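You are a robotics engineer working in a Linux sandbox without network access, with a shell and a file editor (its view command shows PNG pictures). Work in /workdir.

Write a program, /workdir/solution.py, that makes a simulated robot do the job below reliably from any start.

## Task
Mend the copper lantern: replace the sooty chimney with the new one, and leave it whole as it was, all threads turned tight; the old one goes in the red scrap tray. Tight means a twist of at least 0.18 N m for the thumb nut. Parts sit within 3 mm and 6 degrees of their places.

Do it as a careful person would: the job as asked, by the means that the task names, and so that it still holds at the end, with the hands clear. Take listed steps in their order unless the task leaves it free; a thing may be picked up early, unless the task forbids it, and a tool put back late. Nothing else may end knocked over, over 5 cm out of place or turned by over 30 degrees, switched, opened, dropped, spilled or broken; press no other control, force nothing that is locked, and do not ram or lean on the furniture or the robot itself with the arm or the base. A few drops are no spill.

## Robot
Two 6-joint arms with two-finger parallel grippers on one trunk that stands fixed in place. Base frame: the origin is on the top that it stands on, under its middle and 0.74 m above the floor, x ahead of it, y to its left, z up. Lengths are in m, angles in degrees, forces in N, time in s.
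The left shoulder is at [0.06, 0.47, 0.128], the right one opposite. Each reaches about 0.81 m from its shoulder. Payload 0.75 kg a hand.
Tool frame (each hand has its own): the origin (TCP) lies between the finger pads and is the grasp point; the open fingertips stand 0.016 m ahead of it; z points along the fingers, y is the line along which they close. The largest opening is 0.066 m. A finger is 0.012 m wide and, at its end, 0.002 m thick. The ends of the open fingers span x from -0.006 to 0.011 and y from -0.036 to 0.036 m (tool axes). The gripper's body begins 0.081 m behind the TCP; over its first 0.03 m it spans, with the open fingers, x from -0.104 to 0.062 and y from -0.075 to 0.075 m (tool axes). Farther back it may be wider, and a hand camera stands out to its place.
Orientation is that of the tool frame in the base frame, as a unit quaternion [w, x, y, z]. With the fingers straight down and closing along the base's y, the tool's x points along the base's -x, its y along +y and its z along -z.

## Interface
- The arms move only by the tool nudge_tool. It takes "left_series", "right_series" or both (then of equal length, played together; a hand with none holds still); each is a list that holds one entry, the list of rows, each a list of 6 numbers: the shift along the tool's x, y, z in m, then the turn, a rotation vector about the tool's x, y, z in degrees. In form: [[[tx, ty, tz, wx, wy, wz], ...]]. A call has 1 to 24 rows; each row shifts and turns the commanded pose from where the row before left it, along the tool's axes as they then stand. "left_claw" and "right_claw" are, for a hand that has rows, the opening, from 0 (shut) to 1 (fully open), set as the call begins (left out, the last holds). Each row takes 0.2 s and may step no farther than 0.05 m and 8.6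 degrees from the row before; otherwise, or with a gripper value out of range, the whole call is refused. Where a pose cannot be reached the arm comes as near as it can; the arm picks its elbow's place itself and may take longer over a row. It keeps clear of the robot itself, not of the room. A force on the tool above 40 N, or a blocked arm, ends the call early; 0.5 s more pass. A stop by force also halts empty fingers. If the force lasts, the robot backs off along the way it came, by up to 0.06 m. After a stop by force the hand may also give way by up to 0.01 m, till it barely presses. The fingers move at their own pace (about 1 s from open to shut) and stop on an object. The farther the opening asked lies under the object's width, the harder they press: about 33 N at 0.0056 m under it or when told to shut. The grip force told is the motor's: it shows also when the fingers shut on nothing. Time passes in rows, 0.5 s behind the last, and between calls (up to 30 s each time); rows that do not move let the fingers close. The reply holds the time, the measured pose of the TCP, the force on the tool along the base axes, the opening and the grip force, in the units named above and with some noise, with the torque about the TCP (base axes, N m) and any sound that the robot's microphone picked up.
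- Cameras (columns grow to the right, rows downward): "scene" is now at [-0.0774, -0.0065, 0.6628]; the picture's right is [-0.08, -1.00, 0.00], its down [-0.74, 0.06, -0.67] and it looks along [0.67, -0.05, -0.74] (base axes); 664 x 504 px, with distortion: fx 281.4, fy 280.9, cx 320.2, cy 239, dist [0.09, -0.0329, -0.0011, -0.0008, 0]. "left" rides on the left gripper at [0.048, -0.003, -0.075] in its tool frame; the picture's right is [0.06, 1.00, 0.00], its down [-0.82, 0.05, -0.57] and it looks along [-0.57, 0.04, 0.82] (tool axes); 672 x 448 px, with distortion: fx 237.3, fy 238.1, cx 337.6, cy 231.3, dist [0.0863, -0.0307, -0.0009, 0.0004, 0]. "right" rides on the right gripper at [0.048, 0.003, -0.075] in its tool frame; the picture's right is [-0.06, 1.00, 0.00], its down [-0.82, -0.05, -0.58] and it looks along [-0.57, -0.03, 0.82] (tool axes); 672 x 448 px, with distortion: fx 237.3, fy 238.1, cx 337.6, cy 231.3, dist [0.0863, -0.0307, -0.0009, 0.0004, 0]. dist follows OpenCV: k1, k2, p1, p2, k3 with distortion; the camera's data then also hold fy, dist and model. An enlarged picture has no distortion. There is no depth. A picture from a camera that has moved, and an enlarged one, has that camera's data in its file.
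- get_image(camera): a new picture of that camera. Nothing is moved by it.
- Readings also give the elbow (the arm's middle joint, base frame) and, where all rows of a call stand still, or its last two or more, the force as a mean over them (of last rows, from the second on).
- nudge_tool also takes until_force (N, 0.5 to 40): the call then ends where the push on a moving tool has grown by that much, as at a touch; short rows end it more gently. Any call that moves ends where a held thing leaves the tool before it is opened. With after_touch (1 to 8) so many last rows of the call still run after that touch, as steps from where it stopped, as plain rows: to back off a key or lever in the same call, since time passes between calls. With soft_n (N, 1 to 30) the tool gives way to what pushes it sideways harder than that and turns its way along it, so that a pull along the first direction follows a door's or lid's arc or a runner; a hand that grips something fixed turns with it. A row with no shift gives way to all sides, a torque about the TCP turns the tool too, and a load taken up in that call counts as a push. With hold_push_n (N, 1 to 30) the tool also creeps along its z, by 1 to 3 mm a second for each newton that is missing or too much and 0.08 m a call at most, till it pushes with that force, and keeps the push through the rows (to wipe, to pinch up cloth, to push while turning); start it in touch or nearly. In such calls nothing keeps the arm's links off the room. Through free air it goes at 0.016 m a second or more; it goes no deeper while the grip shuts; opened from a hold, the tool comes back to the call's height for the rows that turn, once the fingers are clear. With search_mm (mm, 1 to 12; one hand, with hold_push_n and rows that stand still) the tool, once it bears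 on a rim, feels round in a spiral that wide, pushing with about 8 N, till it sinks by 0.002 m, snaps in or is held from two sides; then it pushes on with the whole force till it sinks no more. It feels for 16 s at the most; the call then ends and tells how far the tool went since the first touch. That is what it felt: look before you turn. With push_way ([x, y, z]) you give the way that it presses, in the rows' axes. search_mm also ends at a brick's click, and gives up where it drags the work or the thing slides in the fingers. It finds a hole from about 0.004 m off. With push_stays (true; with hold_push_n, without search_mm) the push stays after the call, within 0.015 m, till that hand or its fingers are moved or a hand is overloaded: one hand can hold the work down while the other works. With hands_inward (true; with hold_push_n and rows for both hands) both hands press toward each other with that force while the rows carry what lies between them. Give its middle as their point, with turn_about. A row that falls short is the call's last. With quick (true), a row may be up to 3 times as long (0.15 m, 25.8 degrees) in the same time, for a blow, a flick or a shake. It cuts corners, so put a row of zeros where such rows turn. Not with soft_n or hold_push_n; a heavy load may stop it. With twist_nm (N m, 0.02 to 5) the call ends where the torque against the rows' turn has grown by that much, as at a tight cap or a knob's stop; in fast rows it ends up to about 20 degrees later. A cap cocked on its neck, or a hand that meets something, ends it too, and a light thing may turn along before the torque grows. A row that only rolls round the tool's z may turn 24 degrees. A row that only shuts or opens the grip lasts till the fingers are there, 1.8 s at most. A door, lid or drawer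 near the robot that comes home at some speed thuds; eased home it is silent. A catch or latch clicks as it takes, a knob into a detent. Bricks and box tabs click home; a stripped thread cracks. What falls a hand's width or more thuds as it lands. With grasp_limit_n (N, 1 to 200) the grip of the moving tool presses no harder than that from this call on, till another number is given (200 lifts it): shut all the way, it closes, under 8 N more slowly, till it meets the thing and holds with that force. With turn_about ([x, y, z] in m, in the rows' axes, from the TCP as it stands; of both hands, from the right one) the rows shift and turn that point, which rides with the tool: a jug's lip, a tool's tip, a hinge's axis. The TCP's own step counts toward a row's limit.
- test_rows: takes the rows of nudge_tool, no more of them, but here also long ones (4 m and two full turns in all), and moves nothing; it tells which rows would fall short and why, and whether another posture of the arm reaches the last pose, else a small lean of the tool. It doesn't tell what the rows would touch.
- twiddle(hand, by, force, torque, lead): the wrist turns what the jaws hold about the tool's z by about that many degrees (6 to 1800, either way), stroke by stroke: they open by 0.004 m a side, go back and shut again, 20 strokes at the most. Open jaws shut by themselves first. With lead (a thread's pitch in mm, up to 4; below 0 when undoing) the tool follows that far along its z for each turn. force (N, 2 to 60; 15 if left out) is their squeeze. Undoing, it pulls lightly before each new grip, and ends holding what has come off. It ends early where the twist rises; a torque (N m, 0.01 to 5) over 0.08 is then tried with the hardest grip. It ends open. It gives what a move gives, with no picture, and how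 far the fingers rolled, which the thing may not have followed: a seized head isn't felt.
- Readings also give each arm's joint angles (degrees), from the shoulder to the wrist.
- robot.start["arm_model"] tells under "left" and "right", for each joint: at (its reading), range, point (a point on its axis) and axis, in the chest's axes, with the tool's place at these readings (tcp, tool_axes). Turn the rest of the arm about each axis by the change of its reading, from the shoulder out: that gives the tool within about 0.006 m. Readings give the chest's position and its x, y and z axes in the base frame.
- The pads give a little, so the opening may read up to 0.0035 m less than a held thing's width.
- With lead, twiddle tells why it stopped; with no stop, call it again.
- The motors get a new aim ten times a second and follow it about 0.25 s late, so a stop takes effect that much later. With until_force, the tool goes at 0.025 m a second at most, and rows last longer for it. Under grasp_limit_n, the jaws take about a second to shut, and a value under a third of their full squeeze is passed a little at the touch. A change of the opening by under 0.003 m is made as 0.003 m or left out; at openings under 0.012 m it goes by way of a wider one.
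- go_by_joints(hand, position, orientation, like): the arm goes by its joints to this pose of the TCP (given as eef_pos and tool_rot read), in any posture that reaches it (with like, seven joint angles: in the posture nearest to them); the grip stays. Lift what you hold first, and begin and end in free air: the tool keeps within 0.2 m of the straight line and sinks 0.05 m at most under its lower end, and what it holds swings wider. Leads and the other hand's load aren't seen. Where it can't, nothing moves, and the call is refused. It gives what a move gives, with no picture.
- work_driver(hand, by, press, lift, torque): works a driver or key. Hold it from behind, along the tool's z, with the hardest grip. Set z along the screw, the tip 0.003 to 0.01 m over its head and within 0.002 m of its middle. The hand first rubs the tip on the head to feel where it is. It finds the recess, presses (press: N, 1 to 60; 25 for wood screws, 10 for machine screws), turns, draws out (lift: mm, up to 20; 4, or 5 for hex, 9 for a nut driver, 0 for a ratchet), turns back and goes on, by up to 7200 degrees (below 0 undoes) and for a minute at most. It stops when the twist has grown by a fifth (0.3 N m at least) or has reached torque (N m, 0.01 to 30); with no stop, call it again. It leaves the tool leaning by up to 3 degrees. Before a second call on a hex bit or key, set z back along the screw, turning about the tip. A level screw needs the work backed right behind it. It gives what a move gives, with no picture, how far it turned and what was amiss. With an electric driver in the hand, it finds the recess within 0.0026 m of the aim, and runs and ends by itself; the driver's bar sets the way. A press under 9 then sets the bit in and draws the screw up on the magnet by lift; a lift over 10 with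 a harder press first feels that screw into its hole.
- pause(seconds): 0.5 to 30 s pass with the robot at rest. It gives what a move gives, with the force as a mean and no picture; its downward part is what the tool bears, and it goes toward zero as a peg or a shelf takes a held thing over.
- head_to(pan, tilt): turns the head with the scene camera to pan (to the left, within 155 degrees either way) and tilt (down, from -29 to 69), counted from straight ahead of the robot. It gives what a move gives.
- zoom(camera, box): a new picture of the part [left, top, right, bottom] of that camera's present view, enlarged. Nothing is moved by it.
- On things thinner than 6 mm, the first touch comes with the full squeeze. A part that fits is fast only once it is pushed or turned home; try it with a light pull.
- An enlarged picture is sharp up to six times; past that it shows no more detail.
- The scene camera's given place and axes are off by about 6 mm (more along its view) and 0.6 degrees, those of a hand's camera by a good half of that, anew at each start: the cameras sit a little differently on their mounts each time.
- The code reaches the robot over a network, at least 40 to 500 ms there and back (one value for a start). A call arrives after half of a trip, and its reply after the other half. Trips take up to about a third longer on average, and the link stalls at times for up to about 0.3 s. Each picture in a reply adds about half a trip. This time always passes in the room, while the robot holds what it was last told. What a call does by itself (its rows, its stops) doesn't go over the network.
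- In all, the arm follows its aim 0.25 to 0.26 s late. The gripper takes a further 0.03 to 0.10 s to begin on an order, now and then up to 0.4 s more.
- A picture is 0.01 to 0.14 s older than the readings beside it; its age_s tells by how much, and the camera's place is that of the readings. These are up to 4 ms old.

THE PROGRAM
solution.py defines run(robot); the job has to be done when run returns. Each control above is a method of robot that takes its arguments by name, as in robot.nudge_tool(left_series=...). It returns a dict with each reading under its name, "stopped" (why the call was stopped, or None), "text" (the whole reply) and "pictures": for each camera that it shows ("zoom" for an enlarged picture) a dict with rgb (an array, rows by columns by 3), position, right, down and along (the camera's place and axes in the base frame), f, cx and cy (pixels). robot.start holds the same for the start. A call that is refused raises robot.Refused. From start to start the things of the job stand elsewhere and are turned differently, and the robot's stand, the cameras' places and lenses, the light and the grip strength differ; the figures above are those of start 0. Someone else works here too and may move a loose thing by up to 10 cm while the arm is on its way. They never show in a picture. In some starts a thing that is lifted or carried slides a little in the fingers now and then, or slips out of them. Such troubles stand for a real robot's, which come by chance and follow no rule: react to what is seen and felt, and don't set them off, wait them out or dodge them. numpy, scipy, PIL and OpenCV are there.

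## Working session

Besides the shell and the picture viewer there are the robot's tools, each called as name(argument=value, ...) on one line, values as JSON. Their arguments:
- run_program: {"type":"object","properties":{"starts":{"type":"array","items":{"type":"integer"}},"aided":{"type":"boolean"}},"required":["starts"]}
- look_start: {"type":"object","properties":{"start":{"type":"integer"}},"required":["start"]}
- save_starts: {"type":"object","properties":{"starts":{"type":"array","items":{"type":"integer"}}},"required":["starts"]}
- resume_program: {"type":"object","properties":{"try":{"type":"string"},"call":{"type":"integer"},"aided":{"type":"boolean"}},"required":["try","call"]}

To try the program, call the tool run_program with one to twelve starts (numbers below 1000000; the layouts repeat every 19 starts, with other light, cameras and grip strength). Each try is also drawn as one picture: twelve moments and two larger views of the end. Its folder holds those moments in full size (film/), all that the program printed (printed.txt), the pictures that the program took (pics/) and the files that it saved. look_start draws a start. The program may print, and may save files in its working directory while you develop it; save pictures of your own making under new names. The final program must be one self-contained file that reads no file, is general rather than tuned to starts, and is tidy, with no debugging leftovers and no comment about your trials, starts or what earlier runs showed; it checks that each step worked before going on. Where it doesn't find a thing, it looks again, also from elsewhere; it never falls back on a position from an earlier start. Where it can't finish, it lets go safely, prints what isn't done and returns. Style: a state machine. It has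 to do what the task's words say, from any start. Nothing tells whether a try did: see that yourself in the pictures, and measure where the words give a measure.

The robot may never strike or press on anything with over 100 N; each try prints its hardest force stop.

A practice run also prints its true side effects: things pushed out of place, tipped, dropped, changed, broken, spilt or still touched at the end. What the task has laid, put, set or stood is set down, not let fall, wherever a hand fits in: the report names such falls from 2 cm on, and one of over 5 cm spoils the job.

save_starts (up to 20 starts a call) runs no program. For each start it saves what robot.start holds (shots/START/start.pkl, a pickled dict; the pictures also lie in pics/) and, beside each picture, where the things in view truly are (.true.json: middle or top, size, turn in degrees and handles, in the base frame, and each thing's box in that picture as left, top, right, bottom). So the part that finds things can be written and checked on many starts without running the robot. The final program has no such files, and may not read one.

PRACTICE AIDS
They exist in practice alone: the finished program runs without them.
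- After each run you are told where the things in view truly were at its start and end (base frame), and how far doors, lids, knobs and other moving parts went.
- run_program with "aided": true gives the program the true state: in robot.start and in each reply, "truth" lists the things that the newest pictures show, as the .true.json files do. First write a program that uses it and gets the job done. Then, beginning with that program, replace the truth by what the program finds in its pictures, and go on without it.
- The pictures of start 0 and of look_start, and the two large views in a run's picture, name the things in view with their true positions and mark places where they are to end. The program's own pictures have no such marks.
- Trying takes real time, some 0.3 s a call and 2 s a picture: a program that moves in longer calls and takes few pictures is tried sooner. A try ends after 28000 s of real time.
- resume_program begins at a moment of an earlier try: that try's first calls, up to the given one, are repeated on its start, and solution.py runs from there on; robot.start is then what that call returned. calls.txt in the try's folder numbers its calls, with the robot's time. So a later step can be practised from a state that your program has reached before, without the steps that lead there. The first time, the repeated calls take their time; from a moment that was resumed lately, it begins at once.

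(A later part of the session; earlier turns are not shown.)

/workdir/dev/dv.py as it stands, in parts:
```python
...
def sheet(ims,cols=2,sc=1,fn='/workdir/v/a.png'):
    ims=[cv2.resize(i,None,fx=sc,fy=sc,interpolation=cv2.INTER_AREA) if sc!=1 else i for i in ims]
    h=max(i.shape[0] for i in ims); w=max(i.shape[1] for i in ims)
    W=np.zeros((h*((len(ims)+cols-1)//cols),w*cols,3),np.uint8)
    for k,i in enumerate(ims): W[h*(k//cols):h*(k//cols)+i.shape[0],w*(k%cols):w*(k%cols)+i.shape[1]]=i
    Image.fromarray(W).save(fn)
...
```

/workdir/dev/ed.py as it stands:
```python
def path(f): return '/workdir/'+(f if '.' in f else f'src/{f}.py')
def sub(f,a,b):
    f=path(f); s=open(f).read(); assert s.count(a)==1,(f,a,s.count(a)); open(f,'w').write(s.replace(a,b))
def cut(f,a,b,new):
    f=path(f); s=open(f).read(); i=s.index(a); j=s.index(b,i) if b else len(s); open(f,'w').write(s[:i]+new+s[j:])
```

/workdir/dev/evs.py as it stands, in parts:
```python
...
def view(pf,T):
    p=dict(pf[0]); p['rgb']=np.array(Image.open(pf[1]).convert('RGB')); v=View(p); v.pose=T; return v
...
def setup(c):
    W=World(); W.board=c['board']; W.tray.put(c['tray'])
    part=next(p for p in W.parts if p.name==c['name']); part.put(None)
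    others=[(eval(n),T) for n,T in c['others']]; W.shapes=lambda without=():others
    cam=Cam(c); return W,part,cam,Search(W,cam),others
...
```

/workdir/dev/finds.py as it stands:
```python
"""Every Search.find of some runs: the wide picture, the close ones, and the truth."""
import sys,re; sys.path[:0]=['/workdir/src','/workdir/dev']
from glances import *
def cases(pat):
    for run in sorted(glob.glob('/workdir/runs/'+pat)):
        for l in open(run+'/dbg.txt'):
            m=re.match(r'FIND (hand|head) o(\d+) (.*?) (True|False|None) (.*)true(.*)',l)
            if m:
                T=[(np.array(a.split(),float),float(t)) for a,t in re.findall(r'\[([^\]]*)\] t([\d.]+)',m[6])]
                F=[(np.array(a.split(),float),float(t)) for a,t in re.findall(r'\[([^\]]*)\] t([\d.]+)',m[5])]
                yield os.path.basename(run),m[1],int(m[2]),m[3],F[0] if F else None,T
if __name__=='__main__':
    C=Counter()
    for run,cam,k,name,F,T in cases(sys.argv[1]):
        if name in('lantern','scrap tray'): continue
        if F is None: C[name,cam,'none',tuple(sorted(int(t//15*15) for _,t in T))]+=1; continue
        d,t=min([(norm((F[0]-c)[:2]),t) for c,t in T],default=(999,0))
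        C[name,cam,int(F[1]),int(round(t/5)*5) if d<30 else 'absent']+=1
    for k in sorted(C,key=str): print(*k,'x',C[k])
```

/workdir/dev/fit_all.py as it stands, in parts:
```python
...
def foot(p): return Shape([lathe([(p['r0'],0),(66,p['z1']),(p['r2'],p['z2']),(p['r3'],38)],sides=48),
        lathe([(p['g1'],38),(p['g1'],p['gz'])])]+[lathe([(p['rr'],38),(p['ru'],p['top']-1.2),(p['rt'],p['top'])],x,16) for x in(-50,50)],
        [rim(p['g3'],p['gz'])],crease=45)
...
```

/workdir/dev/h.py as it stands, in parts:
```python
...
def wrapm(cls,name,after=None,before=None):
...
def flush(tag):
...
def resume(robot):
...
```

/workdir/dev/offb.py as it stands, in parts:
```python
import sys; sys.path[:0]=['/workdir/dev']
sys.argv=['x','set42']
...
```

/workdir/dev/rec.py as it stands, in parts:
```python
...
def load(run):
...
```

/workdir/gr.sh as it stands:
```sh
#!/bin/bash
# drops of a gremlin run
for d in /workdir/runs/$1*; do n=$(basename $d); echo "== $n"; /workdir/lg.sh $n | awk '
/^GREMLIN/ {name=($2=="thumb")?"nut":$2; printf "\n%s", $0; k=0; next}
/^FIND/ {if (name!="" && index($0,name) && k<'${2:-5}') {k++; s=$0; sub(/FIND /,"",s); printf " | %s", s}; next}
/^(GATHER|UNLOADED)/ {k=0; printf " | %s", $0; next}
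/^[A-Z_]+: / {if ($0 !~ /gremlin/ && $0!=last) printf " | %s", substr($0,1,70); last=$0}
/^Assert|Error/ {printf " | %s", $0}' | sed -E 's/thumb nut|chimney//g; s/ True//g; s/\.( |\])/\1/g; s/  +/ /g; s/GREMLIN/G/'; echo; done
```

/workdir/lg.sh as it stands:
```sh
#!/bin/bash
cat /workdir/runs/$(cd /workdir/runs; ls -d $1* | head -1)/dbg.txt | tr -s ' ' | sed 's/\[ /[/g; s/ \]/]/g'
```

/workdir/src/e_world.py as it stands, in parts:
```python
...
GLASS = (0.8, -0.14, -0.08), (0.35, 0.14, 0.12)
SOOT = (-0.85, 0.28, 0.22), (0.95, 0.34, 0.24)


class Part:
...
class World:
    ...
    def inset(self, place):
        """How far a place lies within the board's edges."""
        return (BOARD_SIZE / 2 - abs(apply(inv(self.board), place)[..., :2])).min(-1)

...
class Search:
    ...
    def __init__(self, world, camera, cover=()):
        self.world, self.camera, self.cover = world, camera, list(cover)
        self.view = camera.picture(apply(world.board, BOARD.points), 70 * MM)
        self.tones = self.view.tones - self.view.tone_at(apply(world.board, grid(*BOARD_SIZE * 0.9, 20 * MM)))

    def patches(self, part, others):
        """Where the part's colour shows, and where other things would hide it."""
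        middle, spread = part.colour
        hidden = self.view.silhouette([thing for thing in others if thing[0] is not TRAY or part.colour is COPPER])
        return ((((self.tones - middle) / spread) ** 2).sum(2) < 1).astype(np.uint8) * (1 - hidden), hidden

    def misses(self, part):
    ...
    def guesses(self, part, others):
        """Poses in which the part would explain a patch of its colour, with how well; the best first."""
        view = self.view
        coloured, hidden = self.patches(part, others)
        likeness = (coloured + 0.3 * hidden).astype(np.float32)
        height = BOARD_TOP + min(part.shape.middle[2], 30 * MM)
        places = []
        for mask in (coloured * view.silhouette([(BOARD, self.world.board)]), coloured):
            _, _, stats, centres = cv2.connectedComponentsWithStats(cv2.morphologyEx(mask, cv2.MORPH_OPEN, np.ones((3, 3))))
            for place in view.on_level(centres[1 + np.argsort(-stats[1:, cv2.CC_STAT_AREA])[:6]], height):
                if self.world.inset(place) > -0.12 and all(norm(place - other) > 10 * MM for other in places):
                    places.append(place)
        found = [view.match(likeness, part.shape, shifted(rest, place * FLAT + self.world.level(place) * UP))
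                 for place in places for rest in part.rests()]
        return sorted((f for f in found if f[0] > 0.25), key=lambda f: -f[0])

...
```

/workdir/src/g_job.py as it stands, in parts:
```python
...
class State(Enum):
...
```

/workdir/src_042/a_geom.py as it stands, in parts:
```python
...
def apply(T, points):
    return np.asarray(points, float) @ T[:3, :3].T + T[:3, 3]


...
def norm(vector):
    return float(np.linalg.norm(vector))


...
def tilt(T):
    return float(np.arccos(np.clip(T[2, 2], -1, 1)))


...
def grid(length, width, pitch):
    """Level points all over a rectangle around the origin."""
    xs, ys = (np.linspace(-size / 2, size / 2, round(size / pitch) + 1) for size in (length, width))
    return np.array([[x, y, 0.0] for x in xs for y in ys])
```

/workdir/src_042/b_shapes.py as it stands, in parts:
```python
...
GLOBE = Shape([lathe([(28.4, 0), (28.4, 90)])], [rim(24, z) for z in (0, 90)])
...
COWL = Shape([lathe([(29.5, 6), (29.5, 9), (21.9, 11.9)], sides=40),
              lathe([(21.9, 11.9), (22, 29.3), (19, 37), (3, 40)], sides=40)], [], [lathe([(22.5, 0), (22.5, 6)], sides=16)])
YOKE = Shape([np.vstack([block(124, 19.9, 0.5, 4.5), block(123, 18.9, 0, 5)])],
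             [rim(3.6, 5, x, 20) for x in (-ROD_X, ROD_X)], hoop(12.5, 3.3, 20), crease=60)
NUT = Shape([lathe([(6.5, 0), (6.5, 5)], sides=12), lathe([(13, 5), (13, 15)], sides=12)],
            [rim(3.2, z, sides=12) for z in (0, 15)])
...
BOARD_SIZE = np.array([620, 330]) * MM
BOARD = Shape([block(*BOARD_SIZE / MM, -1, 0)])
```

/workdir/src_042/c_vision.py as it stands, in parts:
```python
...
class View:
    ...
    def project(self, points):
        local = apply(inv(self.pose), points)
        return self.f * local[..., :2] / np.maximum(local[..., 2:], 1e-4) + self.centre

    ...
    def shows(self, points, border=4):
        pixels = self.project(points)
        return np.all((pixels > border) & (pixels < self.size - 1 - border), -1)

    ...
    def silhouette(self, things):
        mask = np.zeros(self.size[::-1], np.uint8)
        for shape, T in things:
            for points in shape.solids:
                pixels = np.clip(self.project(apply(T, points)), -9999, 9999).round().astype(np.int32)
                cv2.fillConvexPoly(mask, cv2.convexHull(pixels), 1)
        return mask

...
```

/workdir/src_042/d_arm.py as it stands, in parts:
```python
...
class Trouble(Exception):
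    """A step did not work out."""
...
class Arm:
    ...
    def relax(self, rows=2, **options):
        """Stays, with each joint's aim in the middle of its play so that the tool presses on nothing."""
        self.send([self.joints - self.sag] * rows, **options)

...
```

View /workdir/v/a.png

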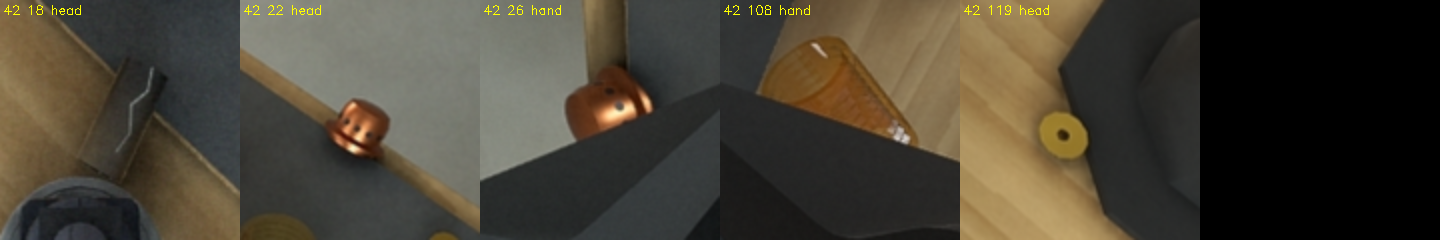

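```bash
cd /workdir; cat > dev/offb2.py <<'E'
import sys; sys.path[:0]=['/workdir/dev']
sys.argv=['x','set42']
from evs import *
np.set_printoptions(precision=2)
C=pickle.load(open('/workdir/v/set42.pkl','rb')); ims=[]
for i,c in enumerate(C):
    W=World(); W.board=c['board']
    P=[(p,t) for p,t in c['T'] if W.inset(p*MM)<8*MM and p[2]>-9]
    if not P: continue
    W,part,cam,S,others=setup(c); v=S.view; p=P[0][0]*MM; x,y=v.project(p).astype(int)
    pl=grid(*BOARD_SIZE+0.05,10*MM); pl=apply(W.board,pl); pl=pl[W.inset(pl)<-12*MM]; pl=pl[v.shows(pl)]
    cc,rr=v.project(pl).astype(int).T; t=S.tones[rr,cc]; t=t[t[:,2]>.3]
    print(i,c['run'],c['cam'],c['name'],p.round(2),'shown',v.shows(p),'wood',np.median(t,0),t.std(0),'part',np.median(S.tones[y-7:y+8,x-7:x+8].reshape(-1,3),0) if v.shows(p,8) else '')
    if i in(108,119,22) or c['name']=='globe' and c['cam']=='head':
        w=np.median(t,0); d=S.tones-w
        ims+=[v.rgb,np.dstack([S.patches(part,others)[0]*255]*3),np.dstack([np.clip(128+d[...,2]*400,0,255).astype(np.uint8)]*3)]
dv.sheet(ims[:12],3,0.7)
E
python dev/offb2.py
```

```text
18 042_start130 head sooty chimney [ 0.09 -0.03  0.02] shown True wood [0.4  0.3  0.43] [0.15 0.04 0.03] part [-0.04  0.13  0.15]
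22 042_start131 head cowl [ 0.46 -0.17  0.03] shown True wood [0.39 0.32 0.43] [0.15 0.07 0.04] part [0.3  0.68 0.59]
26 042_start131 hand cowl [ 0.46 -0.17  0.03] shown True wood [0.43 0.3  0.42] [0.17 0.1  0.07] part [0.1  0.71 0.64]
27 042_start131 hand cowl [ 0.46 -0.17  0.03] shown True wood [0.47 0.3  0.41] [0.18 0.11 0.07] part [0.03 0.77 0.69]
28 042_start131 hand cowl [ 0.46 -0.17  0.03] shown True wood [0.4  0.32 0.43] [0.14 0.09 0.05] part [0.43 0.71 0.64]
29 042_start131 hand cowl [ 0.46 -0.17  0.03] shown True wood [0.51 0.3  0.42] [0.15 0.04 0.04] part [-0.04 -0.03 -0.04]
30 042_start131 hand cowl [ 0.46 -0.17  0.03] shown False wood [0.42 0.33 0.45] [0.12 0.09 0.04] part 
31 042_start131 hand cowl [ 0.46 -0.17  0.03] shown True wood [0.41 0.33 0.44] [0.15 0.08 0.05] part 
32 042_start131 hand cowl [ 0.46 -0.17  0.03] shown True wood [0.43 0.31 0.42] [0.17 0.11 0.07] part [0.17 0.75 0.67]
33 042_start131 hand cowl [ 0.46 -0.17  0.03] shown True wood [0.48 0.3  0.41] [0.23 0.15 0.09] part [0.06 0.78 0.71]
34 042_start131 hand cowl [ 0.46 -0.17  0.03] shown True wood [0.36 0.31 0.42] [0.2  0.13 0.18] part [0.46 0.69 0.62]
35 042_start131 hand cowl [ 0.46 -0.17  0.03] shown True wood [0.42 0.26 0.38] [0.15 0.05 0.04] part [-0.06 -0.07 -0.07]
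38 042_start131 hand cowl [ 0.46 -0.17  0.03] shown False wood [0.42 0.33 0.45] [0.13 0.08 0.05] part 
39 042_start131 head cowl [ 0.46 -0.17  0.03] shown True wood [0.39 0.32 0.44] [0.16 0.08 0.07] part [0.31 0.67 0.59]
40 042_start131 hand cowl [ 0.46 -0.17  0.03] shown True wood [0.47 0.29 0.4 ] [0.22 0.15 0.09] part [0.04 0.79 0.71]
43 042_start131 hand cowl [ 0.46 -0.17  0.03] shown True wood [0.39 0.32 0.43] [0.19 0.09 0.08] part [0.08 0.57 0.5 ]
44 042_start131 hand cowl [ 0.46 -0.17  0.03] shown True wood [0.43 0.3  0.41] [0.18 0.1  0.06] part [0.02 0.77 0.69]
45 042_start131 hand cowl [ 0.46 -0.17  0.03] shown True wood [0.38 0.33 0.44] [0.14 0.08 0.04] part 
46 042_start131 hand cowl [ 0.46 -0.17  0.03] shown True wood [0.39 0.32 0.43] [0.18 0.09 0.08] part [0.15 0.61 0.54]
47 042_start131 hand cowl [ 0.46 -0.17  0.03] shown True wood [0.43 0.3  0.41] [0.22 0.15 0.09] part [0.07 0.78 0.7 ]
49 042_start131 hand cowl [ 0.46 -0.17  0.03] shown True wood [0.39 0.3  0.41] [0.16 0.06 0.05] part [-0.07 -0.03 -0.04]
50 042_start131 hand cowl [ 0.46 -0.17  0.03] shown True wood [0.4  0.33 0.44] [0.13 0.08 0.05] part [0.39 0.73 0.66]
52 042_start131 head cowl [ 0.46 -0.17  0.03] shown True wood [0.38 0.31 0.44] [0.15 0.07 0.04] part [0.28 0.69 0.61]
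56 042_start131 hand cowl [ 0.46 -0.17  0.03] shown True wood [0.39 0.31 0.42] [0.17 0.07 0.05] part [-0.18 -0.01 -0.01]
108 042_start136 hand globe [0.15 0.07 0.03] shown True wood [0.43 0.3  0.41] [0.15 0.05 0.07] part [0.14 0.53 0.67]
110 042_start136 hand globe [0.15 0.07 0.03] shown True wood [0.44 0.3  0.41] [0.16 0.05 0.07] part [-0.04  0.41  0.45]
116 042_start136 hand globe [0.15 0.07 0.03] shown True wood [0.5  0.28 0.39] [0.17 0.07 0.1 ] part [0.17 0.68 0.94]
119 042_start137 head thumb nut [ 0.06 -0.36  0.01] shown True wood [0.43 0.3  0.43] [0.12 0.04 0.03] part [-0.29  0.25  0.37]
120 042_start137 hand thumb nut [ 0.06 -0.36  0.01] shown False wood [0.44 0.29 0.38] [0.26 0.23 0.05] part 
121 042_start137 hand thumb nut [ 0.06 -0.36  0.01] shown False wood [0.41 0.31 0.43] [0.13 0.03 0.03] part 
122 042_start137 hand thumb nut [ 0.06 -0.36  0.01] shown False wood [0.48 0.3  0.42] [0.13 0.03 0.03] part 
123 042_start137 hand thumb nut [ 0.06 -0.36  0.01] shown False wood [0.44 0.29 0.42] [0.16 0.03 0.03] part 
125 042_start137 head thumb nut [ 0.06 -0.36  0.01] shown True wood [0.43 0.3  0.43] [0.12 0.04 0.03] part [-0.28  0.22  0.37]
126 042_start137 hand thumb nut [ 0.06 -0.36  0.01] shown False wood [0.44 0.3  0.42] [0.15 0.03 0.03] part 
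127 042_start137 hand thumb nut [ 0.06 -0.36  0.01] shown False wood [0.41 0.31 0.43] [0.13 0.03 0.03] part 
128 042_start137 head thumb nut [ 0.06 -0.36  0.01] shown True wood [0.44 0.3  0.43] [0.12 0.04 0.03] part [-0.29  0.18  0.23]
129 042_start137 hand thumb nut [ 0.06 -0.36  0.01] shown False wood [0.41 0.3  0.43] [0.13 0.03 0.03] part 
130 042_start137 hand thumb nut [ 0.06 -0.36  0.01] shown False wood [0.45 0.29 0.42] [0.16 0.04 0.03] part 
131 042_start137 hand thumb nut [ 0.06 -0.36  0.01] shown False wood [0.41 0.31 0.43] [0.13 0.03 0.03] part 
```

View /workdir/v/a.png

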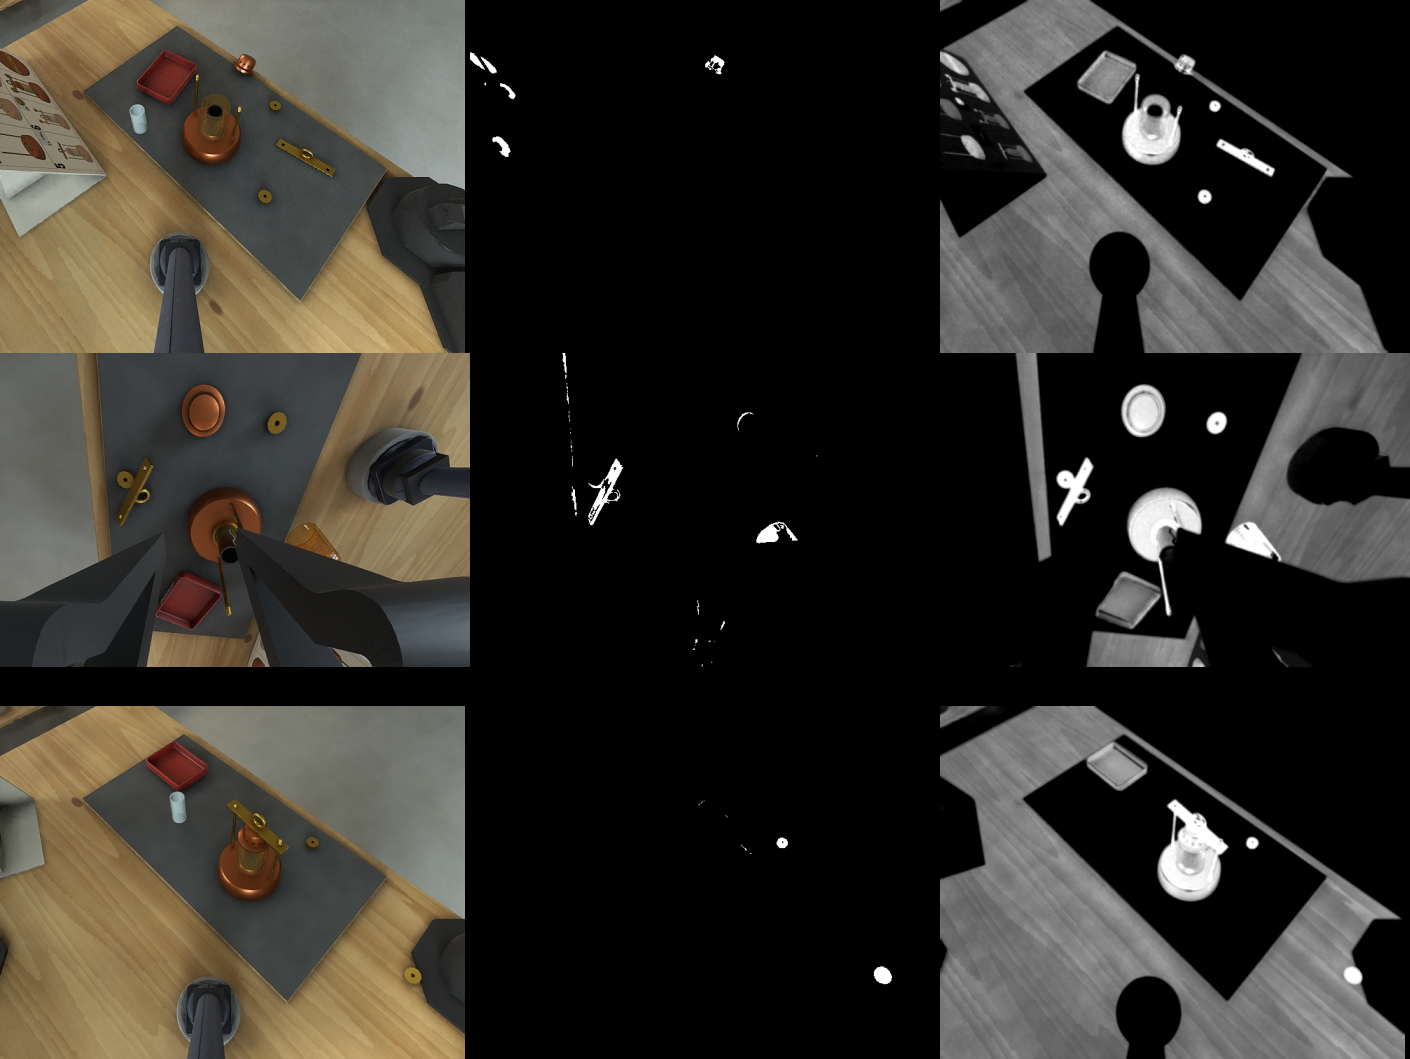

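```bash
cd /workdir; ./gr.sh 042_start136 12 | cut -c1-1800; python - <<'E'
import sys; sys.path[:0]=['/workdir/dev']
sys.argv=['x','set42']
from evs import *
C=pickle.load(open('/workdir/v/set42.pkl','rb')); ims=[]
for i,c in enumerate(C):
    if c['run']=='042_start136' and c['name']=='globe':
        print(i,c['cam'],c['k'],c['T'],c['F'])
        W,part,cam,S,others=setup(c); ims.append(S.view.rgb)
dv.sheet(ims[:9],3,0.7)
E
```

```text
== 042_start136

G yoke [-14 -13 191] tilt 0 | head o47 yoke [342 -199 16] t120 true [333 -198 21] t127 | hand o53 yoke [355 -194 28] t0 true [333 -198 21] t127 | head o54 yoke False true [333 -198 21] t127 | head o58 yoke [347 -198 17] t108 true [333 -198 21] t127 | hand o61 yoke [354 -194 28] t0 true [333 -198 21] t127 | head o64 yoke False true [333 -198 21] t127
G globe [-10 40 151] tilt 1 | head o70 globe False true [146 69 28] t90 | hand o81 globe False true [146 69 28] t90 | hand o83 globe False true [146 69 28] t90 | hand o83 globe False true [146 69 28] t90 | hand o83 globe False true [146 69 28] t90 | SURVEY: the globe is nowhere to be seen | head o86 globe False true [146 69 28] t90 | hand o96 globe False true [146 69 28] t90 | hand o98 globe False true [146 69 28] t90 | hand o98 globe False true [146 69 28] t90 | hand o98 globe False true [146 69 28] t90 | head o101 globe False true [146 69 28] t90 | hand o111 globe False true [146 69 28] t90
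108 hand 81 [(array([146.,  69.,  28.]), 90.0)] None
110 hand 126 [(array([146.,  69.,  28.]), 90.0)] None
116 hand 141 [(array([146.,  69.,  28.]), 90.0)] None
```

View /workdir/v/a.png

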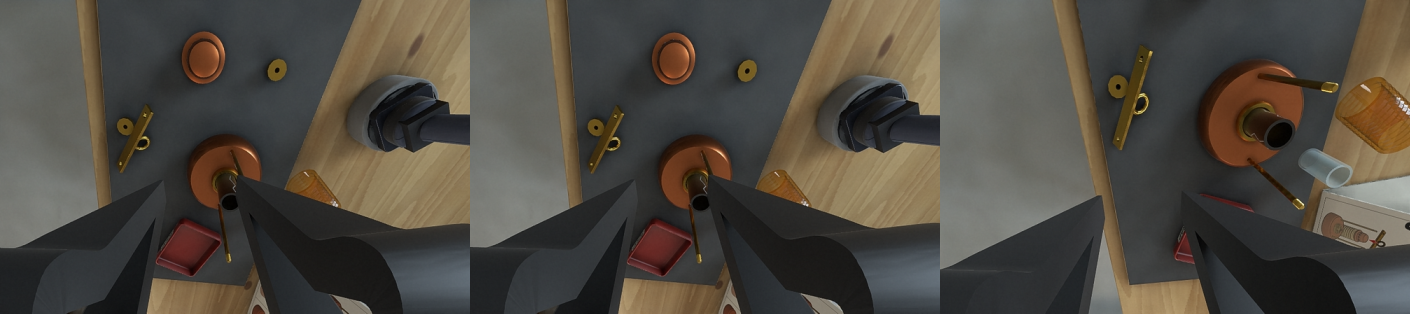

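```bash
cd /workdir; python - <<'E'
import sys; sys.path[:0]=['/workdir/dev']
from ed import *
sub('e_world','''SOOT = (-0.85, 0.28, 0.22), (0.95, 0.34, 0.24)
''','''SOOT = (-0.85, 0.28, 0.22), (0.95, 0.34, 0.24)
WOOD_THROUGH_AMBER = np.array([0.1, 0.3, 0.22])
''')
sub('e_world','''grid(*BOARD_SIZE * 0.9, 20 * MM)))

''','''grid(*BOARD_SIZE * 0.9, 20 * MM)))
        self.on_board = self.view.silhouette([(BOARD, world.board)])

''')
sub('e_world','''        middle, spread = part.colour
''','''        middle, spread = part.colour
        if part.colour is AMBER:
            middle = middle + WOOD_THROUGH_AMBER * (1 - self.on_board[..., None])
''')
sub('e_world','coloured * view.silhouette([(BOARD, self.world.board)]), coloured)','coloured * self.on_board, coloured)')
E
time A= V=1 python dev/evs.py set42 globe
cat > gremlin3.py <<'E'
import sys; sys.path[:0]=['/workdir/dev']
from h import *
G=dict(doom=None,n=0)
def picked(A,r,part,grasp):
    last=G.get('last') is part
    G['doom']=int(G['rng'].integers(1,7)) if A.held and not part.fallen and G['rng'].random()<(.08 if last else G['p'].get(part.shape,.5)) else None
    if part.shape is YOKE and G['doom'] and A.world.new.base is A.world.foot: G['doom']=1
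wrapm(Hand,'pick_up',picked)
send=Arm.send
def spoil(A,aims,*a,**o):
    p=A.held
    if p and G['doom'] is not None and A.world.foot.known:
        m=gap(p.seat,inv(A.world.foot.pose)@p.pose)
        if norm(m[:2])<25*MM and m[2]>p.entry+2*MM:
            G['doom']-=1
            if G['doom']<=0:
                G['doom']=None; G['last']=p; G['n']+=1
                print('GREMLIN',p.name,(m[:3]/MM).round(),'tilt',round(tilt(p.pose)/DEG),'yaw',round(m[5]/DEG))
                A.relax(3,opening=A.width+6*MM); A.relax(5,opening=0)
                raise Trouble(f"gremlin {G['n']}")
    send(A,aims,*a,**o)
Arm.send=spoil
def run(robot):
    G.update(doom=None,n=0,rng=np.random.default_rng(int(robot.start['pictures']['scene']['rgb'].sum())),p={NUT:.4,YOKE:.8,COWL:.5,GLOBE:.5})
    robot,J=resume(robot); S['most']=16
    def stop(): raise AssertionError('enough')
    J.__class__.tighten=lambda J:stop()
    try: J.run(State.DECIDE if J.ready else State.PREPARE)
    except Exception: flush('end'); print(traceback.format_exc()[-1500:])
E
cp gremlin3.py solution.py; echo 2300 > dev/limit; grep -n "extract_stack" dev/h.py | cut -c1-160; cat dev/mk.py | head -30
```

```text
#8# 2s130 o74 head globe wrong got 0 true 90 d 14 dz 16
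#108# 2s136 o81 hand globe none [([146, 69, 28], 90)]
#110# 2s136 o126 hand globe absent got 49 true 90 d 39 dz 33
#151# 2s139 o123 head globe wrong got 0 true 14 d 32 dz -43
#152# 2s139 o131 hand globe absent got 51 true 14 d 52 dz -39
#153# 2s139 o139 head globe wrong got 0 true 14 d 20 dz -43
#154# 2s139 o152 head globe wrong got 57 true 0 d 28 dz -34
#155# 2s139 o159 hand globe none [([255, -71, 93], 0)]
#156# 2s139 o163 hand globe none [([255, -71, 93], 0)]
#158# 2s139 o166 hand globe none [([255, -71, 93], 0)]
#159# 2s139 o173 head globe wrong got 54 true 0 d 31 dz -35
#160# 2s139 o181 hand globe absent got 54 true 0 d 43 dz -30
#161# 2s139 o182 hand globe none [([255, -70, 93], 0)]
#162# 2s139 o183 hand globe none [([255, -70, 93], 0)] (was found)
#163# 2s139 o184 hand globe none [([255, -70, 93], 0)]
#165# 2s139 o189 hand globe none [([255, -70, 93], 0)]
#166# 2s139 o190 hand globe absent got 52 true 0 d 84 dz -36
#167# 2s139 o192 hand globe none [([255, -70, 93], 0)]
globe hand {'ok': 7, 'none': 9, 'absent': 4} cpu 4.0 10.7
globe head {'wrong': 5, 'ok': 5} cpu 3.5 5.3
22:    R=A.reply; who=[f.name for f in traceback.extract_stack() if f.name not in('g','sent','follow','inch')][-2:]
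import sys; sys.path[:0]=['/workdir/dev']
from mock import *
import io
for k in ([int(x) for x in sys.argv[1:]] or LAY):
    J=job(k); so=sys.stdout; sys.stdout=b=io.StringIO(); t=time.time(); e=''
    try: J.run()
    except Exception: e=traceback.format_exc()[-700:]
    sys.stdout=so; L=b.getvalue().split('\n')
    if len(sys.argv)>1: print('\n'.join(l for l in L if l and l[0] not in ' ='))
    print(k,'calls',J.robot.n,'moves',sum(l.startswith('PICK') for l in L),'leans',[l.split()[-1] for l in L if l.startswith('PICK') and not l.endswith(' 0')],'cpu',round(time.time()-t),e,*[l for l in L if l.startswith(('Trouble','Not'))])
real	0m59.225s
user	1m56.006s
sys	0m0.426s
```

run_program(starts=[140,141,142,143,144,145,146,147,148,149,150,151], aided=true)

```text
start 140: the program ran to its end; ended at 1714 s after 1030 calls; force stops 0; side effects: none; picture: runs/043_start140/film.png
truly, at the start (base frame, m): new chimney middle [0.311, 0.081, 0.046], turned -114.0 degrees; ribbed amber globe middle [0.255, -0.071, 0.093], turned 45.0 degrees; copper cowl middle [0.255, -0.071, 0.152], turned 45.0 degrees; brass yoke middle [0.255, -0.071, 0.189], turned 45.0 degrees; thumb nut middle [0.219, -0.106, 0.184], turned 45.0 degrees; thumb nut middle [0.29, -0.035, 0.184], turned 45.0 degrees; sooty chimney middle [0.255, -0.071, 0.084], turned 45.0 degrees; scrap top [0.406, -0.004, 0.014], turned 59.0 degrees; lantern leaflet middle [0.297, 0.351, 0.133], turned 46.0 degrees; lantern foot middle [0.255, -0.071, 0.1], turned 45.0 degrees; grey work board middle [0.283, -0.099, 0.005], turned 45.0 degrees; red scrap tray middle [0.406, -0.004, 0.023], turned 59.0 degrees
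truly, at the end (base frame, m): new chimney middle [0.254, -0.071, 0.084], turned -96.0 degrees; ribbed amber globe middle [0.254, -0.071, 0.093], turned 47.0 degrees; copper cowl middle [0.254, -0.072, 0.152], turned 49.0 degrees; brass yoke middle [0.254, -0.071, 0.189], turned 46.0 degrees; thumb nut middle [0.219, -0.107, 0.185], turned 27.0 degrees; thumb nut middle [0.289, -0.035, 0.185], turned -161.0 degrees; sooty chimney middle [0.387, -0.015, 0.05], turned 14.0 degrees; scrap top [0.406, -0.004, 0.014], turned 59.0 degrees; lantern foot middle [0.254, -0.071, 0.1], turned 46.0 degrees; grey work board middle [0.283, -0.099, 0.005], turned 45.0 degrees; red scrap tray middle [0.406, -0.004, 0.023], turned 59.0 degrees; lantern leaflet middle [0.297, 0.351, 0.133], turned 46.0 degrees

start 141: the program ran to its end; ended at 1682 s after 1092 calls; force stops 0; side effects: ln fount was pushed out of place; picture: runs/043_start141/film.png
truly, at the start (base frame, m): new chimney middle [0.18, -0.062, 0.046], turned -47.0 degrees; ribbed amber globe middle [0.29, -0.035, 0.093], turned 45.0 degrees; copper cowl middle [0.29, -0.035, 0.152], turned 45.0 degrees; brass yoke middle [0.29, -0.035, 0.189], turned 45.0 degrees; thumb nut middle [0.255, -0.071, 0.184], turned 45.0 degrees; thumb nut middle [0.325, 0.0, 0.184], turned 45.0 degrees; sooty chimney middle [0.29, -0.035, 0.084], turned 45.0 degrees; scrap top [0.413, 0.151, 0.014], turned 127.0 degrees; lantern foot middle [0.29, -0.035, 0.1], turned 45.0 degrees; grey work board middle [0.318, -0.064, 0.005], turned 45.0 degrees; red scrap tray middle [0.413, 0.151, 0.023], turned 127.0 degrees; lantern leaflet middle [0.363, 0.399, 0.133], turned 44.0 degrees
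truly, at the end (base frame, m): new chimney middle [0.261, -0.078, 0.084], turned 12.0 degrees; ribbed amber globe middle [0.262, -0.078, 0.093], turned 63.0 degrees; copper cowl middle [0.262, -0.077, 0.152], turned 63.0 degrees; brass yoke middle [0.261, -0.079, 0.189], turned 61.0 degrees; thumb nut middle [0.285, -0.034, 0.184], turned -101.0 degrees; thumb nut middle [0.237, -0.122, 0.184], turned 49.0 degrees; sooty chimney middle [0.419, 0.131, 0.05], turned 116.0 degrees; scrap top [0.413, 0.151, 0.014], turned 127.0 degrees; lantern foot middle [0.261, -0.078, 0.1], turned 61.0 degrees; grey work board middle [0.318, -0.064, 0.005], turned 45.0 degrees; red scrap tray middle [0.413, 0.151, 0.022], turned 127.0 degrees; lantern leaflet middle [0.363, 0.399, 0.133], turned 44.0 degrees

start 142: the program ran to its end; ended at 1264 s after 923 calls; force stops 0; side effects: none; picture: runs/043_start142/film.png
truly, at the start (base frame, m): new chimney middle [0.138, -0.12, 0.046], turned -105.0 degrees; ribbed amber globe middle [0.255, -0.071, 0.093], turned 45.0 degrees; copper cowl middle [0.255, -0.071, 0.152], turned 45.0 degrees; brass yoke middle [0.255, -0.071, 0.189], turned 45.0 degrees; thumb nut middle [0.219, -0.106, 0.184], turned 45.0 degrees; thumb nut middle [0.29, -0.035, 0.184], turned 45.0 degrees; sooty chimney middle [0.255, -0.071, 0.084], turned 45.0 degrees; scrap top [0.359, 0.136, 0.014], turned 8.0 degrees; lantern leaflet middle [0.282, 0.395, 0.133], turned 46.0 degrees
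truly, at the end (base frame, m): new chimney middle [0.254, -0.071, 0.084], turned -84.0 degrees; ribbed amber globe middle [0.255, -0.07, 0.093], turned 44.0 degrees; copper cowl middle [0.255, -0.07, 0.152], turned 47.0 degrees; brass yoke middle [0.254, -0.07, 0.189], turned 46.0 degrees; thumb nut middle [0.219, -0.106, 0.185], turned 24.0 degrees; thumb nut middle [0.289, -0.035, 0.185], turned -160.0 degrees; sooty chimney middle [0.339, 0.126, 0.05], turned 20.0 degrees; scrap top [0.359, 0.136, 0.014], turned 8.0 degrees; lantern foot middle [0.254, -0.071, 0.1], turned 46.0 degrees; grey work board middle [0.283, -0.099, 0.005], turned 45.0 degrees; red scrap tray middle [0.359, 0.136, 0.023], turned 8.0 degrees; lantern leaflet middle [0.282, 0.395, 0.133], turned 46.0 degrees

start 143: the program ran to its end; ended at 1762 s after 1113 calls; force stops 0; side effects: none; picture: runs/043_start143/film.png
truly, at the start (base frame, m): new chimney middle [0.416, 0.104, 0.046], turned 59.0 degrees; ribbed amber globe middle [0.255, -0.071, 0.093], turned 45.0 degrees; copper cowl middle [0.255, -0.071, 0.152], turned 45.0 degrees; brass yoke middle [0.255, -0.071, 0.189], turned 45.0 degrees; thumb nut middle [0.219, -0.106, 0.184], turned 45.0 degrees; thumb nut middle [0.29, -0.035, 0.184], turned 45.0 degrees; sooty chimney middle [0.255, -0.071, 0.084], turned 45.0 degrees; scrap top [0.481, 0.014, 0.014], turned 45.0 degrees; lantern foot middle [0.255, -0.071, 0.1], turned 45.0 degrees; grey work board middle [0.283, -0.099, 0.005], turned 45.0 degrees; red scrap tray middle [0.481, 0.014, 0.023], turned 45.0 degrees; lantern leaflet middle [0.316, 0.376, 0.133], turned 36.0 degrees
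truly, at the end (base frame, m): new chimney middle [0.253, -0.071, 0.084], turned 109.0 degrees; ribbed amber globe middle [0.253, -0.071, 0.093], turned -135.0 degrees; copper cowl middle [0.252, -0.071, 0.152], turned 44.0 degrees; brass yoke middle [0.253, -0.072, 0.189], turned 46.0 degrees; thumb nut middle [0.219, -0.108, 0.185], turned -70.0 degrees; thumb nut middle [0.288, -0.035, 0.185], turned -161.0 degrees; sooty chimney middle [0.476, -0.002, 0.05], turned -43.0 degrees; scrap top [0.481, 0.014, 0.014], turned 45.0 degrees; lantern foot middle [0.254, -0.072, 0.1], turned 46.0 degrees; grey work board middle [0.283, -0.099, 0.005], turned 45.0 degrees; red scrap tray middle [0.481, 0.014, 0.023], turned 45.0 degrees; lantern leaflet middle [0.316, 0.376, 0.133], turned 36.0 degrees

start 144: the program ran to its end; ended at 1669 s after 947 calls; force stops 0; side effects: none; picture: runs/043_start144/film.png
truly, at the start (base frame, m): new chimney middle [0.348, 0.106, 0.046], turned -179.0 degrees; ribbed amber globe middle [0.255, -0.071, 0.093], turned 45.0 degrees; copper cowl middle [0.255, -0.071, 0.152], turned 45.0 degrees; brass yoke middle [0.255, -0.071, 0.189], turned 45.0 degrees; thumb nut middle [0.219, -0.106, 0.184], turned 45.0 degrees; thumb nut middle [0.29, -0.035, 0.184], turned 45.0 degrees; sooty chimney middle [0.255, -0.071, 0.084], turned 45.0 degrees; scrap top [0.481, 0.014, 0.014], turned 45.0 degrees; lantern foot middle [0.255, -0.071, 0.1], turned 45.0 degrees; lantern leaflet middle [0.269, 0.361, 0.133], turned 50.0 degrees; grey work board middle [0.283, -0.099, 0.005], turned 45.0 degrees; red scrap tray middle [0.481, 0.014, 0.023], turned 45.0 degrees
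truly, at the end (base frame, m): new chimney middle [0.255, -0.073, 0.084], turned 153.0 degrees; ribbed amber globe middle [0.255, -0.074, 0.093], turned 45.0 degrees; copper cowl middle [0.256, -0.075, 0.152], turned 43.0 degrees; brass yoke middle [0.254, -0.074, 0.189], turned 43.0 degrees; thumb nut middle [0.219, -0.108, 0.185], turned 23.0 degrees; thumb nut middle [0.291, -0.039, 0.185], turned -161.0 degrees; sooty chimney middle [0.471, -0.008, 0.05], turned -66.0 degrees; scrap top [0.481, 0.014, 0.014], turned 45.0 degrees; lantern foot middle [0.255, -0.073, 0.1], turned 44.0 degrees; grey work board middle [0.283, -0.099, 0.005], turned 45.0 degrees; red scrap tray middle [0.481, 0.014, 0.023], turned 45.0 degrees; lantern leaflet middle [0.269, 0.361, 0.133], turned 50.0 degrees

start 145: the program ran to its end; ended at 1463 s after 1044 calls; force stops 0; side effects: ln fount was pushed out of place; picture: runs/043_start145/film.png
truly, at the start (base frame, m): new chimney middle [0.418, 0.097, 0.046], turned -168.0 degrees; ribbed amber globe middle [0.325, 0.0, 0.093], turned 45.0 degrees; copper cowl middle [0.325, 0.0, 0.152], turned 45.0 degrees; brass yoke middle [0.325, 0.0, 0.189], turned 45.0 degrees; thumb nut middle [0.29, -0.035, 0.184], turned 45.0 degrees; thumb nut middle [0.361, 0.035, 0.184], turned 45.0 degrees; sooty chimney middle [0.325, 0.0, 0.084], turned 45.0 degrees; scrap top [0.552, 0.085, 0.014], turned 45.0 degrees; lantern foot middle [0.325, 0.0, 0.1], turned 45.0 degrees; grey work board middle [0.354, -0.028, 0.005], turned 45.0 degrees; lantern leaflet middle [0.367, 0.416, 0.133], turned 48.0 degrees; red scrap tray middle [0.552, 0.085, 0.023], turned 45.0 degrees
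truly, at the end (base frame, m): new chimney middle [0.248, -0.08, 0.084], turned 117.0 degrees; ribbed amber globe middle [0.248, -0.08, 0.093], turned 50.0 degrees; copper cowl middle [0.247, -0.08, 0.152], turned 50.0 degrees; brass yoke middle [0.248, -0.08, 0.189], turned -130.0 degrees; thumb nut middle [0.216, -0.119, 0.184], turned 50.0 degrees; thumb nut middle [0.28, -0.041, 0.184], turned -161.0 degrees; sooty chimney middle [0.55, 0.069, 0.05], turned -50.0 degrees; scrap top [0.551, 0.085, 0.014], turned 45.0 degrees; lantern foot middle [0.248, -0.08, 0.1], turned 51.0 degrees; grey work board middle [0.353, -0.029, 0.005], turned 45.0 degrees; lantern leaflet middle [0.367, 0.416, 0.133], turned 48.0 degrees; red scrap tray middle [0.551, 0.085, 0.022], turned 45.0 degrees

start 146: the program ran to its end; ended at 1641 s after 1036 calls; force stops 0; side effects: none; picture: runs/043_start146/film.png
truly, at the start (base frame, m): new chimney middle [0.266, 0.103, 0.046], turned -159.0 degrees; ribbed amber globe middle [0.255, -0.071, 0.093], turned 45.0 degrees; copper cowl middle [0.255, -0.071, 0.152], turned 45.0 degrees; brass yoke middle [0.255, -0.071, 0.189], turned 45.0 degrees; thumb nut middle [0.219, -0.106, 0.184], turned 45.0 degrees; thumb nut middle [0.29, -0.035, 0.184], turned 45.0 degrees; sooty chimney middle [0.255, -0.071, 0.084], turned 45.0 degrees; scrap top [0.417, 0.011, 0.014], turned 114.0 degrees; lantern foot middle [0.255, -0.071, 0.1], turned 45.0 degrees; red scrap tray middle [0.417, 0.011, 0.023], turned 114.0 degrees; grey work board middle [0.283, -0.099, 0.005], turned 45.0 degrees; lantern leaflet middle [0.286, 0.392, 0.133], turned 51.0 degrees
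truly, at the end (base frame, m): new chimney middle [0.253, -0.071, 0.084], turned -120.0 degrees; ribbed amber globe middle [0.253, -0.07, 0.093], turned 51.0 degrees; copper cowl middle [0.254, -0.07, 0.152], turned 49.0 degrees; brass yoke middle [0.252, -0.071, 0.189], turned 48.0 degrees; thumb nut middle [0.219, -0.108, 0.185], turned 21.0 degrees; thumb nut middle [0.286, -0.034, 0.185], turned -161.0 degrees; sooty chimney middle [0.418, -0.014, 0.05], turned -34.0 degrees; scrap top [0.417, 0.011, 0.014], turned 114.0 degrees; lantern foot middle [0.252, -0.071, 0.1], turned 48.0 degrees; grey work board middle [0.283, -0.099, 0.005], turned 45.0 degrees; red scrap tray middle [0.417, 0.011, 0.023], turned 114.0 degrees; lantern leaflet middle [0.286, 0.392, 0.133], turned 51.0 degrees

start 147: the program ran to its end; ended at 1939 s after 1038 calls; force stops 0; side effects: ln fount was pushed out of place; picture: runs/043_start147/film.png
truly, at the start (base frame, m): new chimney middle [0.349, 0.096, 0.046], turned 164.0 degrees; ribbed amber globe middle [0.29, -0.035, 0.093], turned 45.0 degrees; copper cowl middle [0.29, -0.035, 0.152], turned 45.0 degrees; brass yoke middle [0.29, -0.035, 0.189], turned 45.0 degrees; thumb nut middle [0.255, -0.071, 0.184], turned 45.0 degrees; thumb nut middle [0.325, 0.0, 0.184], turned 45.0 degrees; sooty chimney middle [0.29, -0.035, 0.084], turned 45.0 degrees; scrap top [0.516, 0.05, 0.014], turned 45.0 degrees; lantern foot middle [0.29, -0.035, 0.1], turned 45.0 degrees; grey work board middle [0.318, -0.064, 0.005], turned 45.0 degrees; lantern leaflet middle [0.285, 0.425, 0.133], turned 54.0 degrees; red scrap tray middle [0.516, 0.05, 0.023], turned 45.0 degrees
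truly, at the end (base frame, m): new chimney middle [0.255, -0.075, 0.084], turned 160.0 degrees; ribbed amber globe middle [0.255, -0.075, 0.093], turned 43.0 degrees; copper cowl middle [0.256, -0.076, 0.152], turned 41.0 degrees; brass yoke middle [0.254, -0.076, 0.189], turned 43.0 degrees; thumb nut middle [0.218, -0.109, 0.184], turned -98.0 degrees; thumb nut middle [0.291, -0.041, 0.184], turned -163.0 degrees; sooty chimney middle [0.507, 0.028, 0.05], turned -35.0 degrees; scrap top [0.516, 0.049, 0.014], turned 45.0 degrees; lantern foot middle [0.254, -0.075, 0.1], turned 43.0 degrees; grey work board middle [0.318, -0.064, 0.005], turned 45.0 degrees; lantern leaflet middle [0.285, 0.425, 0.133], turned 54.0 degrees; red scrap tray middle [0.516, 0.049, 0.023], turned 45.0 degrees

start 148: the program ran to its end; ended at 1380 s after 971 calls; force stops 0; side effects: none; picture: runs/043_start148/film.png
truly, at the start (base frame, m): new chimney middle [0.375, 0.093, 0.046], turned 40.0 degrees; ribbed amber globe middle [0.255, -0.071, 0.093], turned 45.0 degrees; copper cowl middle [0.255, -0.071, 0.152], turned 45.0 degrees; brass yoke middle [0.255, -0.071, 0.189], turned 45.0 degrees; thumb nut middle [0.219, -0.106, 0.184], turned 45.0 degrees; thumb nut middle [0.29, -0.035, 0.184], turned 45.0 degrees; sooty chimney middle [0.255, -0.071, 0.084], turned 45.0 degrees; scrap top [0.481, 0.014, 0.014], turned 45.0 degrees; lantern leaflet middle [0.268, 0.392, 0.133], turned 56.0 degrees
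truly, at the end (base frame, m): new chimney middle [0.255, -0.072, 0.084], turned 56.0 degrees; ribbed amber globe middle [0.256, -0.071, 0.093], turned 44.0 degrees; copper cowl middle [0.256, -0.071, 0.152], turned 43.0 degrees; brass yoke middle [0.255, -0.073, 0.189], turned 44.0 degrees; thumb nut middle [0.219, -0.107, 0.185], turned 23.0 degrees; thumb nut middle [0.291, -0.037, 0.185], turned -161.0 degrees; sooty chimney middle [0.474, -0.008, 0.05], turned -55.0 degrees; scrap top [0.481, 0.014, 0.014], turned 45.0 degrees; lantern foot middle [0.255, -0.072, 0.1], turned 44.0 degrees; grey work board middle [0.283, -0.099, 0.005], turned 45.0 degrees; red scrap tray middle [0.481, 0.014, 0.023], turned 45.0 degrees; lantern leaflet middle [0.268, 0.392, 0.133], turned 56.0 degrees

start 149: the program ran to its end; ended at 1835 s after 1058 calls; force stops 0; side effects: none; picture: runs/043_start149/film.png
truly, at the start (base frame, m): new chimney middle [0.4, 0.077, 0.046], turned 149.0 degrees; ribbed amber globe middle [0.255, -0.071, 0.093], turned 45.0 degrees; copper cowl middle [0.255, -0.071, 0.152], turned 45.0 degrees; brass yoke middle [0.255, -0.071, 0.189], turned 45.0 degrees; thumb nut middle [0.219, -0.106, 0.184], turned 45.0 degrees; thumb nut middle [0.29, -0.035, 0.184], turned 45.0 degrees; sooty chimney middle [0.255, -0.071, 0.084], turned 45.0 degrees; scrap top [0.481, 0.014, 0.014], turned 45.0 degrees; lantern foot middle [0.255, -0.071, 0.1], turned 45.0 degrees; grey work board middle [0.283, -0.099, 0.005], turned 45.0 degrees; lantern leaflet middle [0.31, 0.396, 0.133], turned 46.0 degrees; red scrap tray middle [0.481, 0.014, 0.023], turned 45.0 degrees
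truly, at the end (base frame, m): new chimney middle [0.255, -0.07, 0.084], turned 110.0 degrees; ribbed amber globe middle [0.255, -0.071, 0.093], turned 69.0 degrees; copper cowl middle [0.254, -0.071, 0.152], turned 53.0 degrees; brass yoke middle [0.255, -0.071, 0.189], turned 44.0 degrees; thumb nut middle [0.22, -0.106, 0.185], turned 23.0 degrees; thumb nut middle [0.291, -0.036, 0.185], turned -161.0 degrees; sooty chimney middle [0.474, -0.007, 0.05], turned -60.0 degrees; scrap top [0.481, 0.014, 0.014], turned 45.0 degrees; lantern foot middle [0.255, -0.071, 0.1], turned 45.0 degrees; grey work board middle [0.283, -0.099, 0.005], turned 45.0 degrees; red scrap tray middle [0.481, 0.014, 0.023], turned 45.0 degrees; lantern leaflet middle [0.31, 0.396, 0.133], turned 46.0 degrees

start 150: the program ran to its end; ended at 1606 s after 957 calls; force stops 0; side effects: none; picture: runs/043_start150/film.png
truly, at the start (base frame, m): new chimney middle [0.281, 0.088, 0.046], turned -122.0 degrees; ribbed amber globe middle [0.255, -0.071, 0.093], turned 45.0 degrees; copper cowl middle [0.255, -0.071, 0.152], turned 45.0 degrees; brass yoke middle [0.255, -0.071, 0.189], turned 45.0 degrees; thumb nut middle [0.219, -0.106, 0.184], turned 45.0 degrees; thumb nut middle [0.29, -0.035, 0.184], turned 45.0 degrees; sooty chimney middle [0.255, -0.071, 0.084], turned 45.0 degrees; scrap top [0.42, 0.028, 0.014], turned 148.0 degrees; lantern leaflet middle [0.276, 0.358, 0.133], turned 39.0 degrees
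truly, at the end (base frame, m): new chimney middle [0.255, -0.072, 0.084], turned -118.0 degrees; ribbed amber globe middle [0.254, -0.071, 0.093], turned 45.0 degrees; copper cowl middle [0.253, -0.07, 0.152], turned 45.0 degrees; brass yoke middle [0.254, -0.072, 0.189], turned -135.0 degrees; thumb nut middle [0.219, -0.107, 0.185], turned 23.0 degrees; thumb nut middle [0.29, -0.036, 0.185], turned -160.0 degrees; sooty chimney middle [0.396, 0.036, 0.05], turned -48.0 degrees; scrap top [0.42, 0.028, 0.014], turned 148.0 degrees; lantern foot middle [0.255, -0.072, 0.1], turned 45.0 degrees; grey work board middle [0.283, -0.099, 0.005], turned 45.0 degrees; red scrap tray middle [0.42, 0.028, 0.023], turned 148.0 degrees; lantern leaflet middle [0.276, 0.358, 0.133], turned 39.0 degrees

start 151: the program ran to its end; ended at 1611 s after 972 calls; force stops 0; side effects: none; picture: runs/043_start151/film.png
truly, at the start (base frame, m): new chimney middle [0.322, 0.027, 0.046], turned 7.0 degrees; ribbed amber globe middle [0.255, -0.071, 0.093], turned 45.0 degrees; copper cowl middle [0.255, -0.071, 0.152], turned 45.0 degrees; brass yoke middle [0.255, -0.071, 0.189], turned 45.0 degrees; thumb nut middle [0.219, -0.106, 0.184], turned 45.0 degrees; thumb nut middle [0.29, -0.035, 0.184], turned 45.0 degrees; sooty chimney middle [0.255, -0.071, 0.084], turned 45.0 degrees; scrap top [0.481, 0.014, 0.014], turned 45.0 degrees; lantern foot middle [0.255, -0.071, 0.1], turned 45.0 degrees; grey work board middle [0.283, -0.099, 0.005], turned 45.0 degrees; red scrap tray middle [0.481, 0.014, 0.023], turned 45.0 degrees; lantern leaflet middle [0.288, 0.409, 0.133], turned 48.0 degrees
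truly, at the end (base frame, m): new chimney middle [0.255, -0.073, 0.084], turned -8.0 degrees; ribbed amber globe middle [0.255, -0.071, 0.093], turned 45.0 degrees; copper cowl middle [0.254, -0.071, 0.152], turned 46.0 degrees; brass yoke middle [0.254, -0.072, 0.189], turned 44.0 degrees; thumb nut middle [0.219, -0.107, 0.185], turned 22.0 degrees; thumb nut middle [0.29, -0.037, 0.185], turned -161.0 degrees; sooty chimney middle [0.472, -0.006, 0.05], turned -55.0 degrees; scrap top [0.481, 0.014, 0.014], turned 45.0 degrees; lantern foot middle [0.255, -0.072, 0.1], turned 44.0 degrees; grey work board middle [0.283, -0.099, 0.005], turned 45.0 degrees; red scrap tray middle [0.481, 0.014, 0.023], turned 45.0 degrees; lantern leaflet middle [0.288, 0.409, 0.133], turned 48.0 degrees
```

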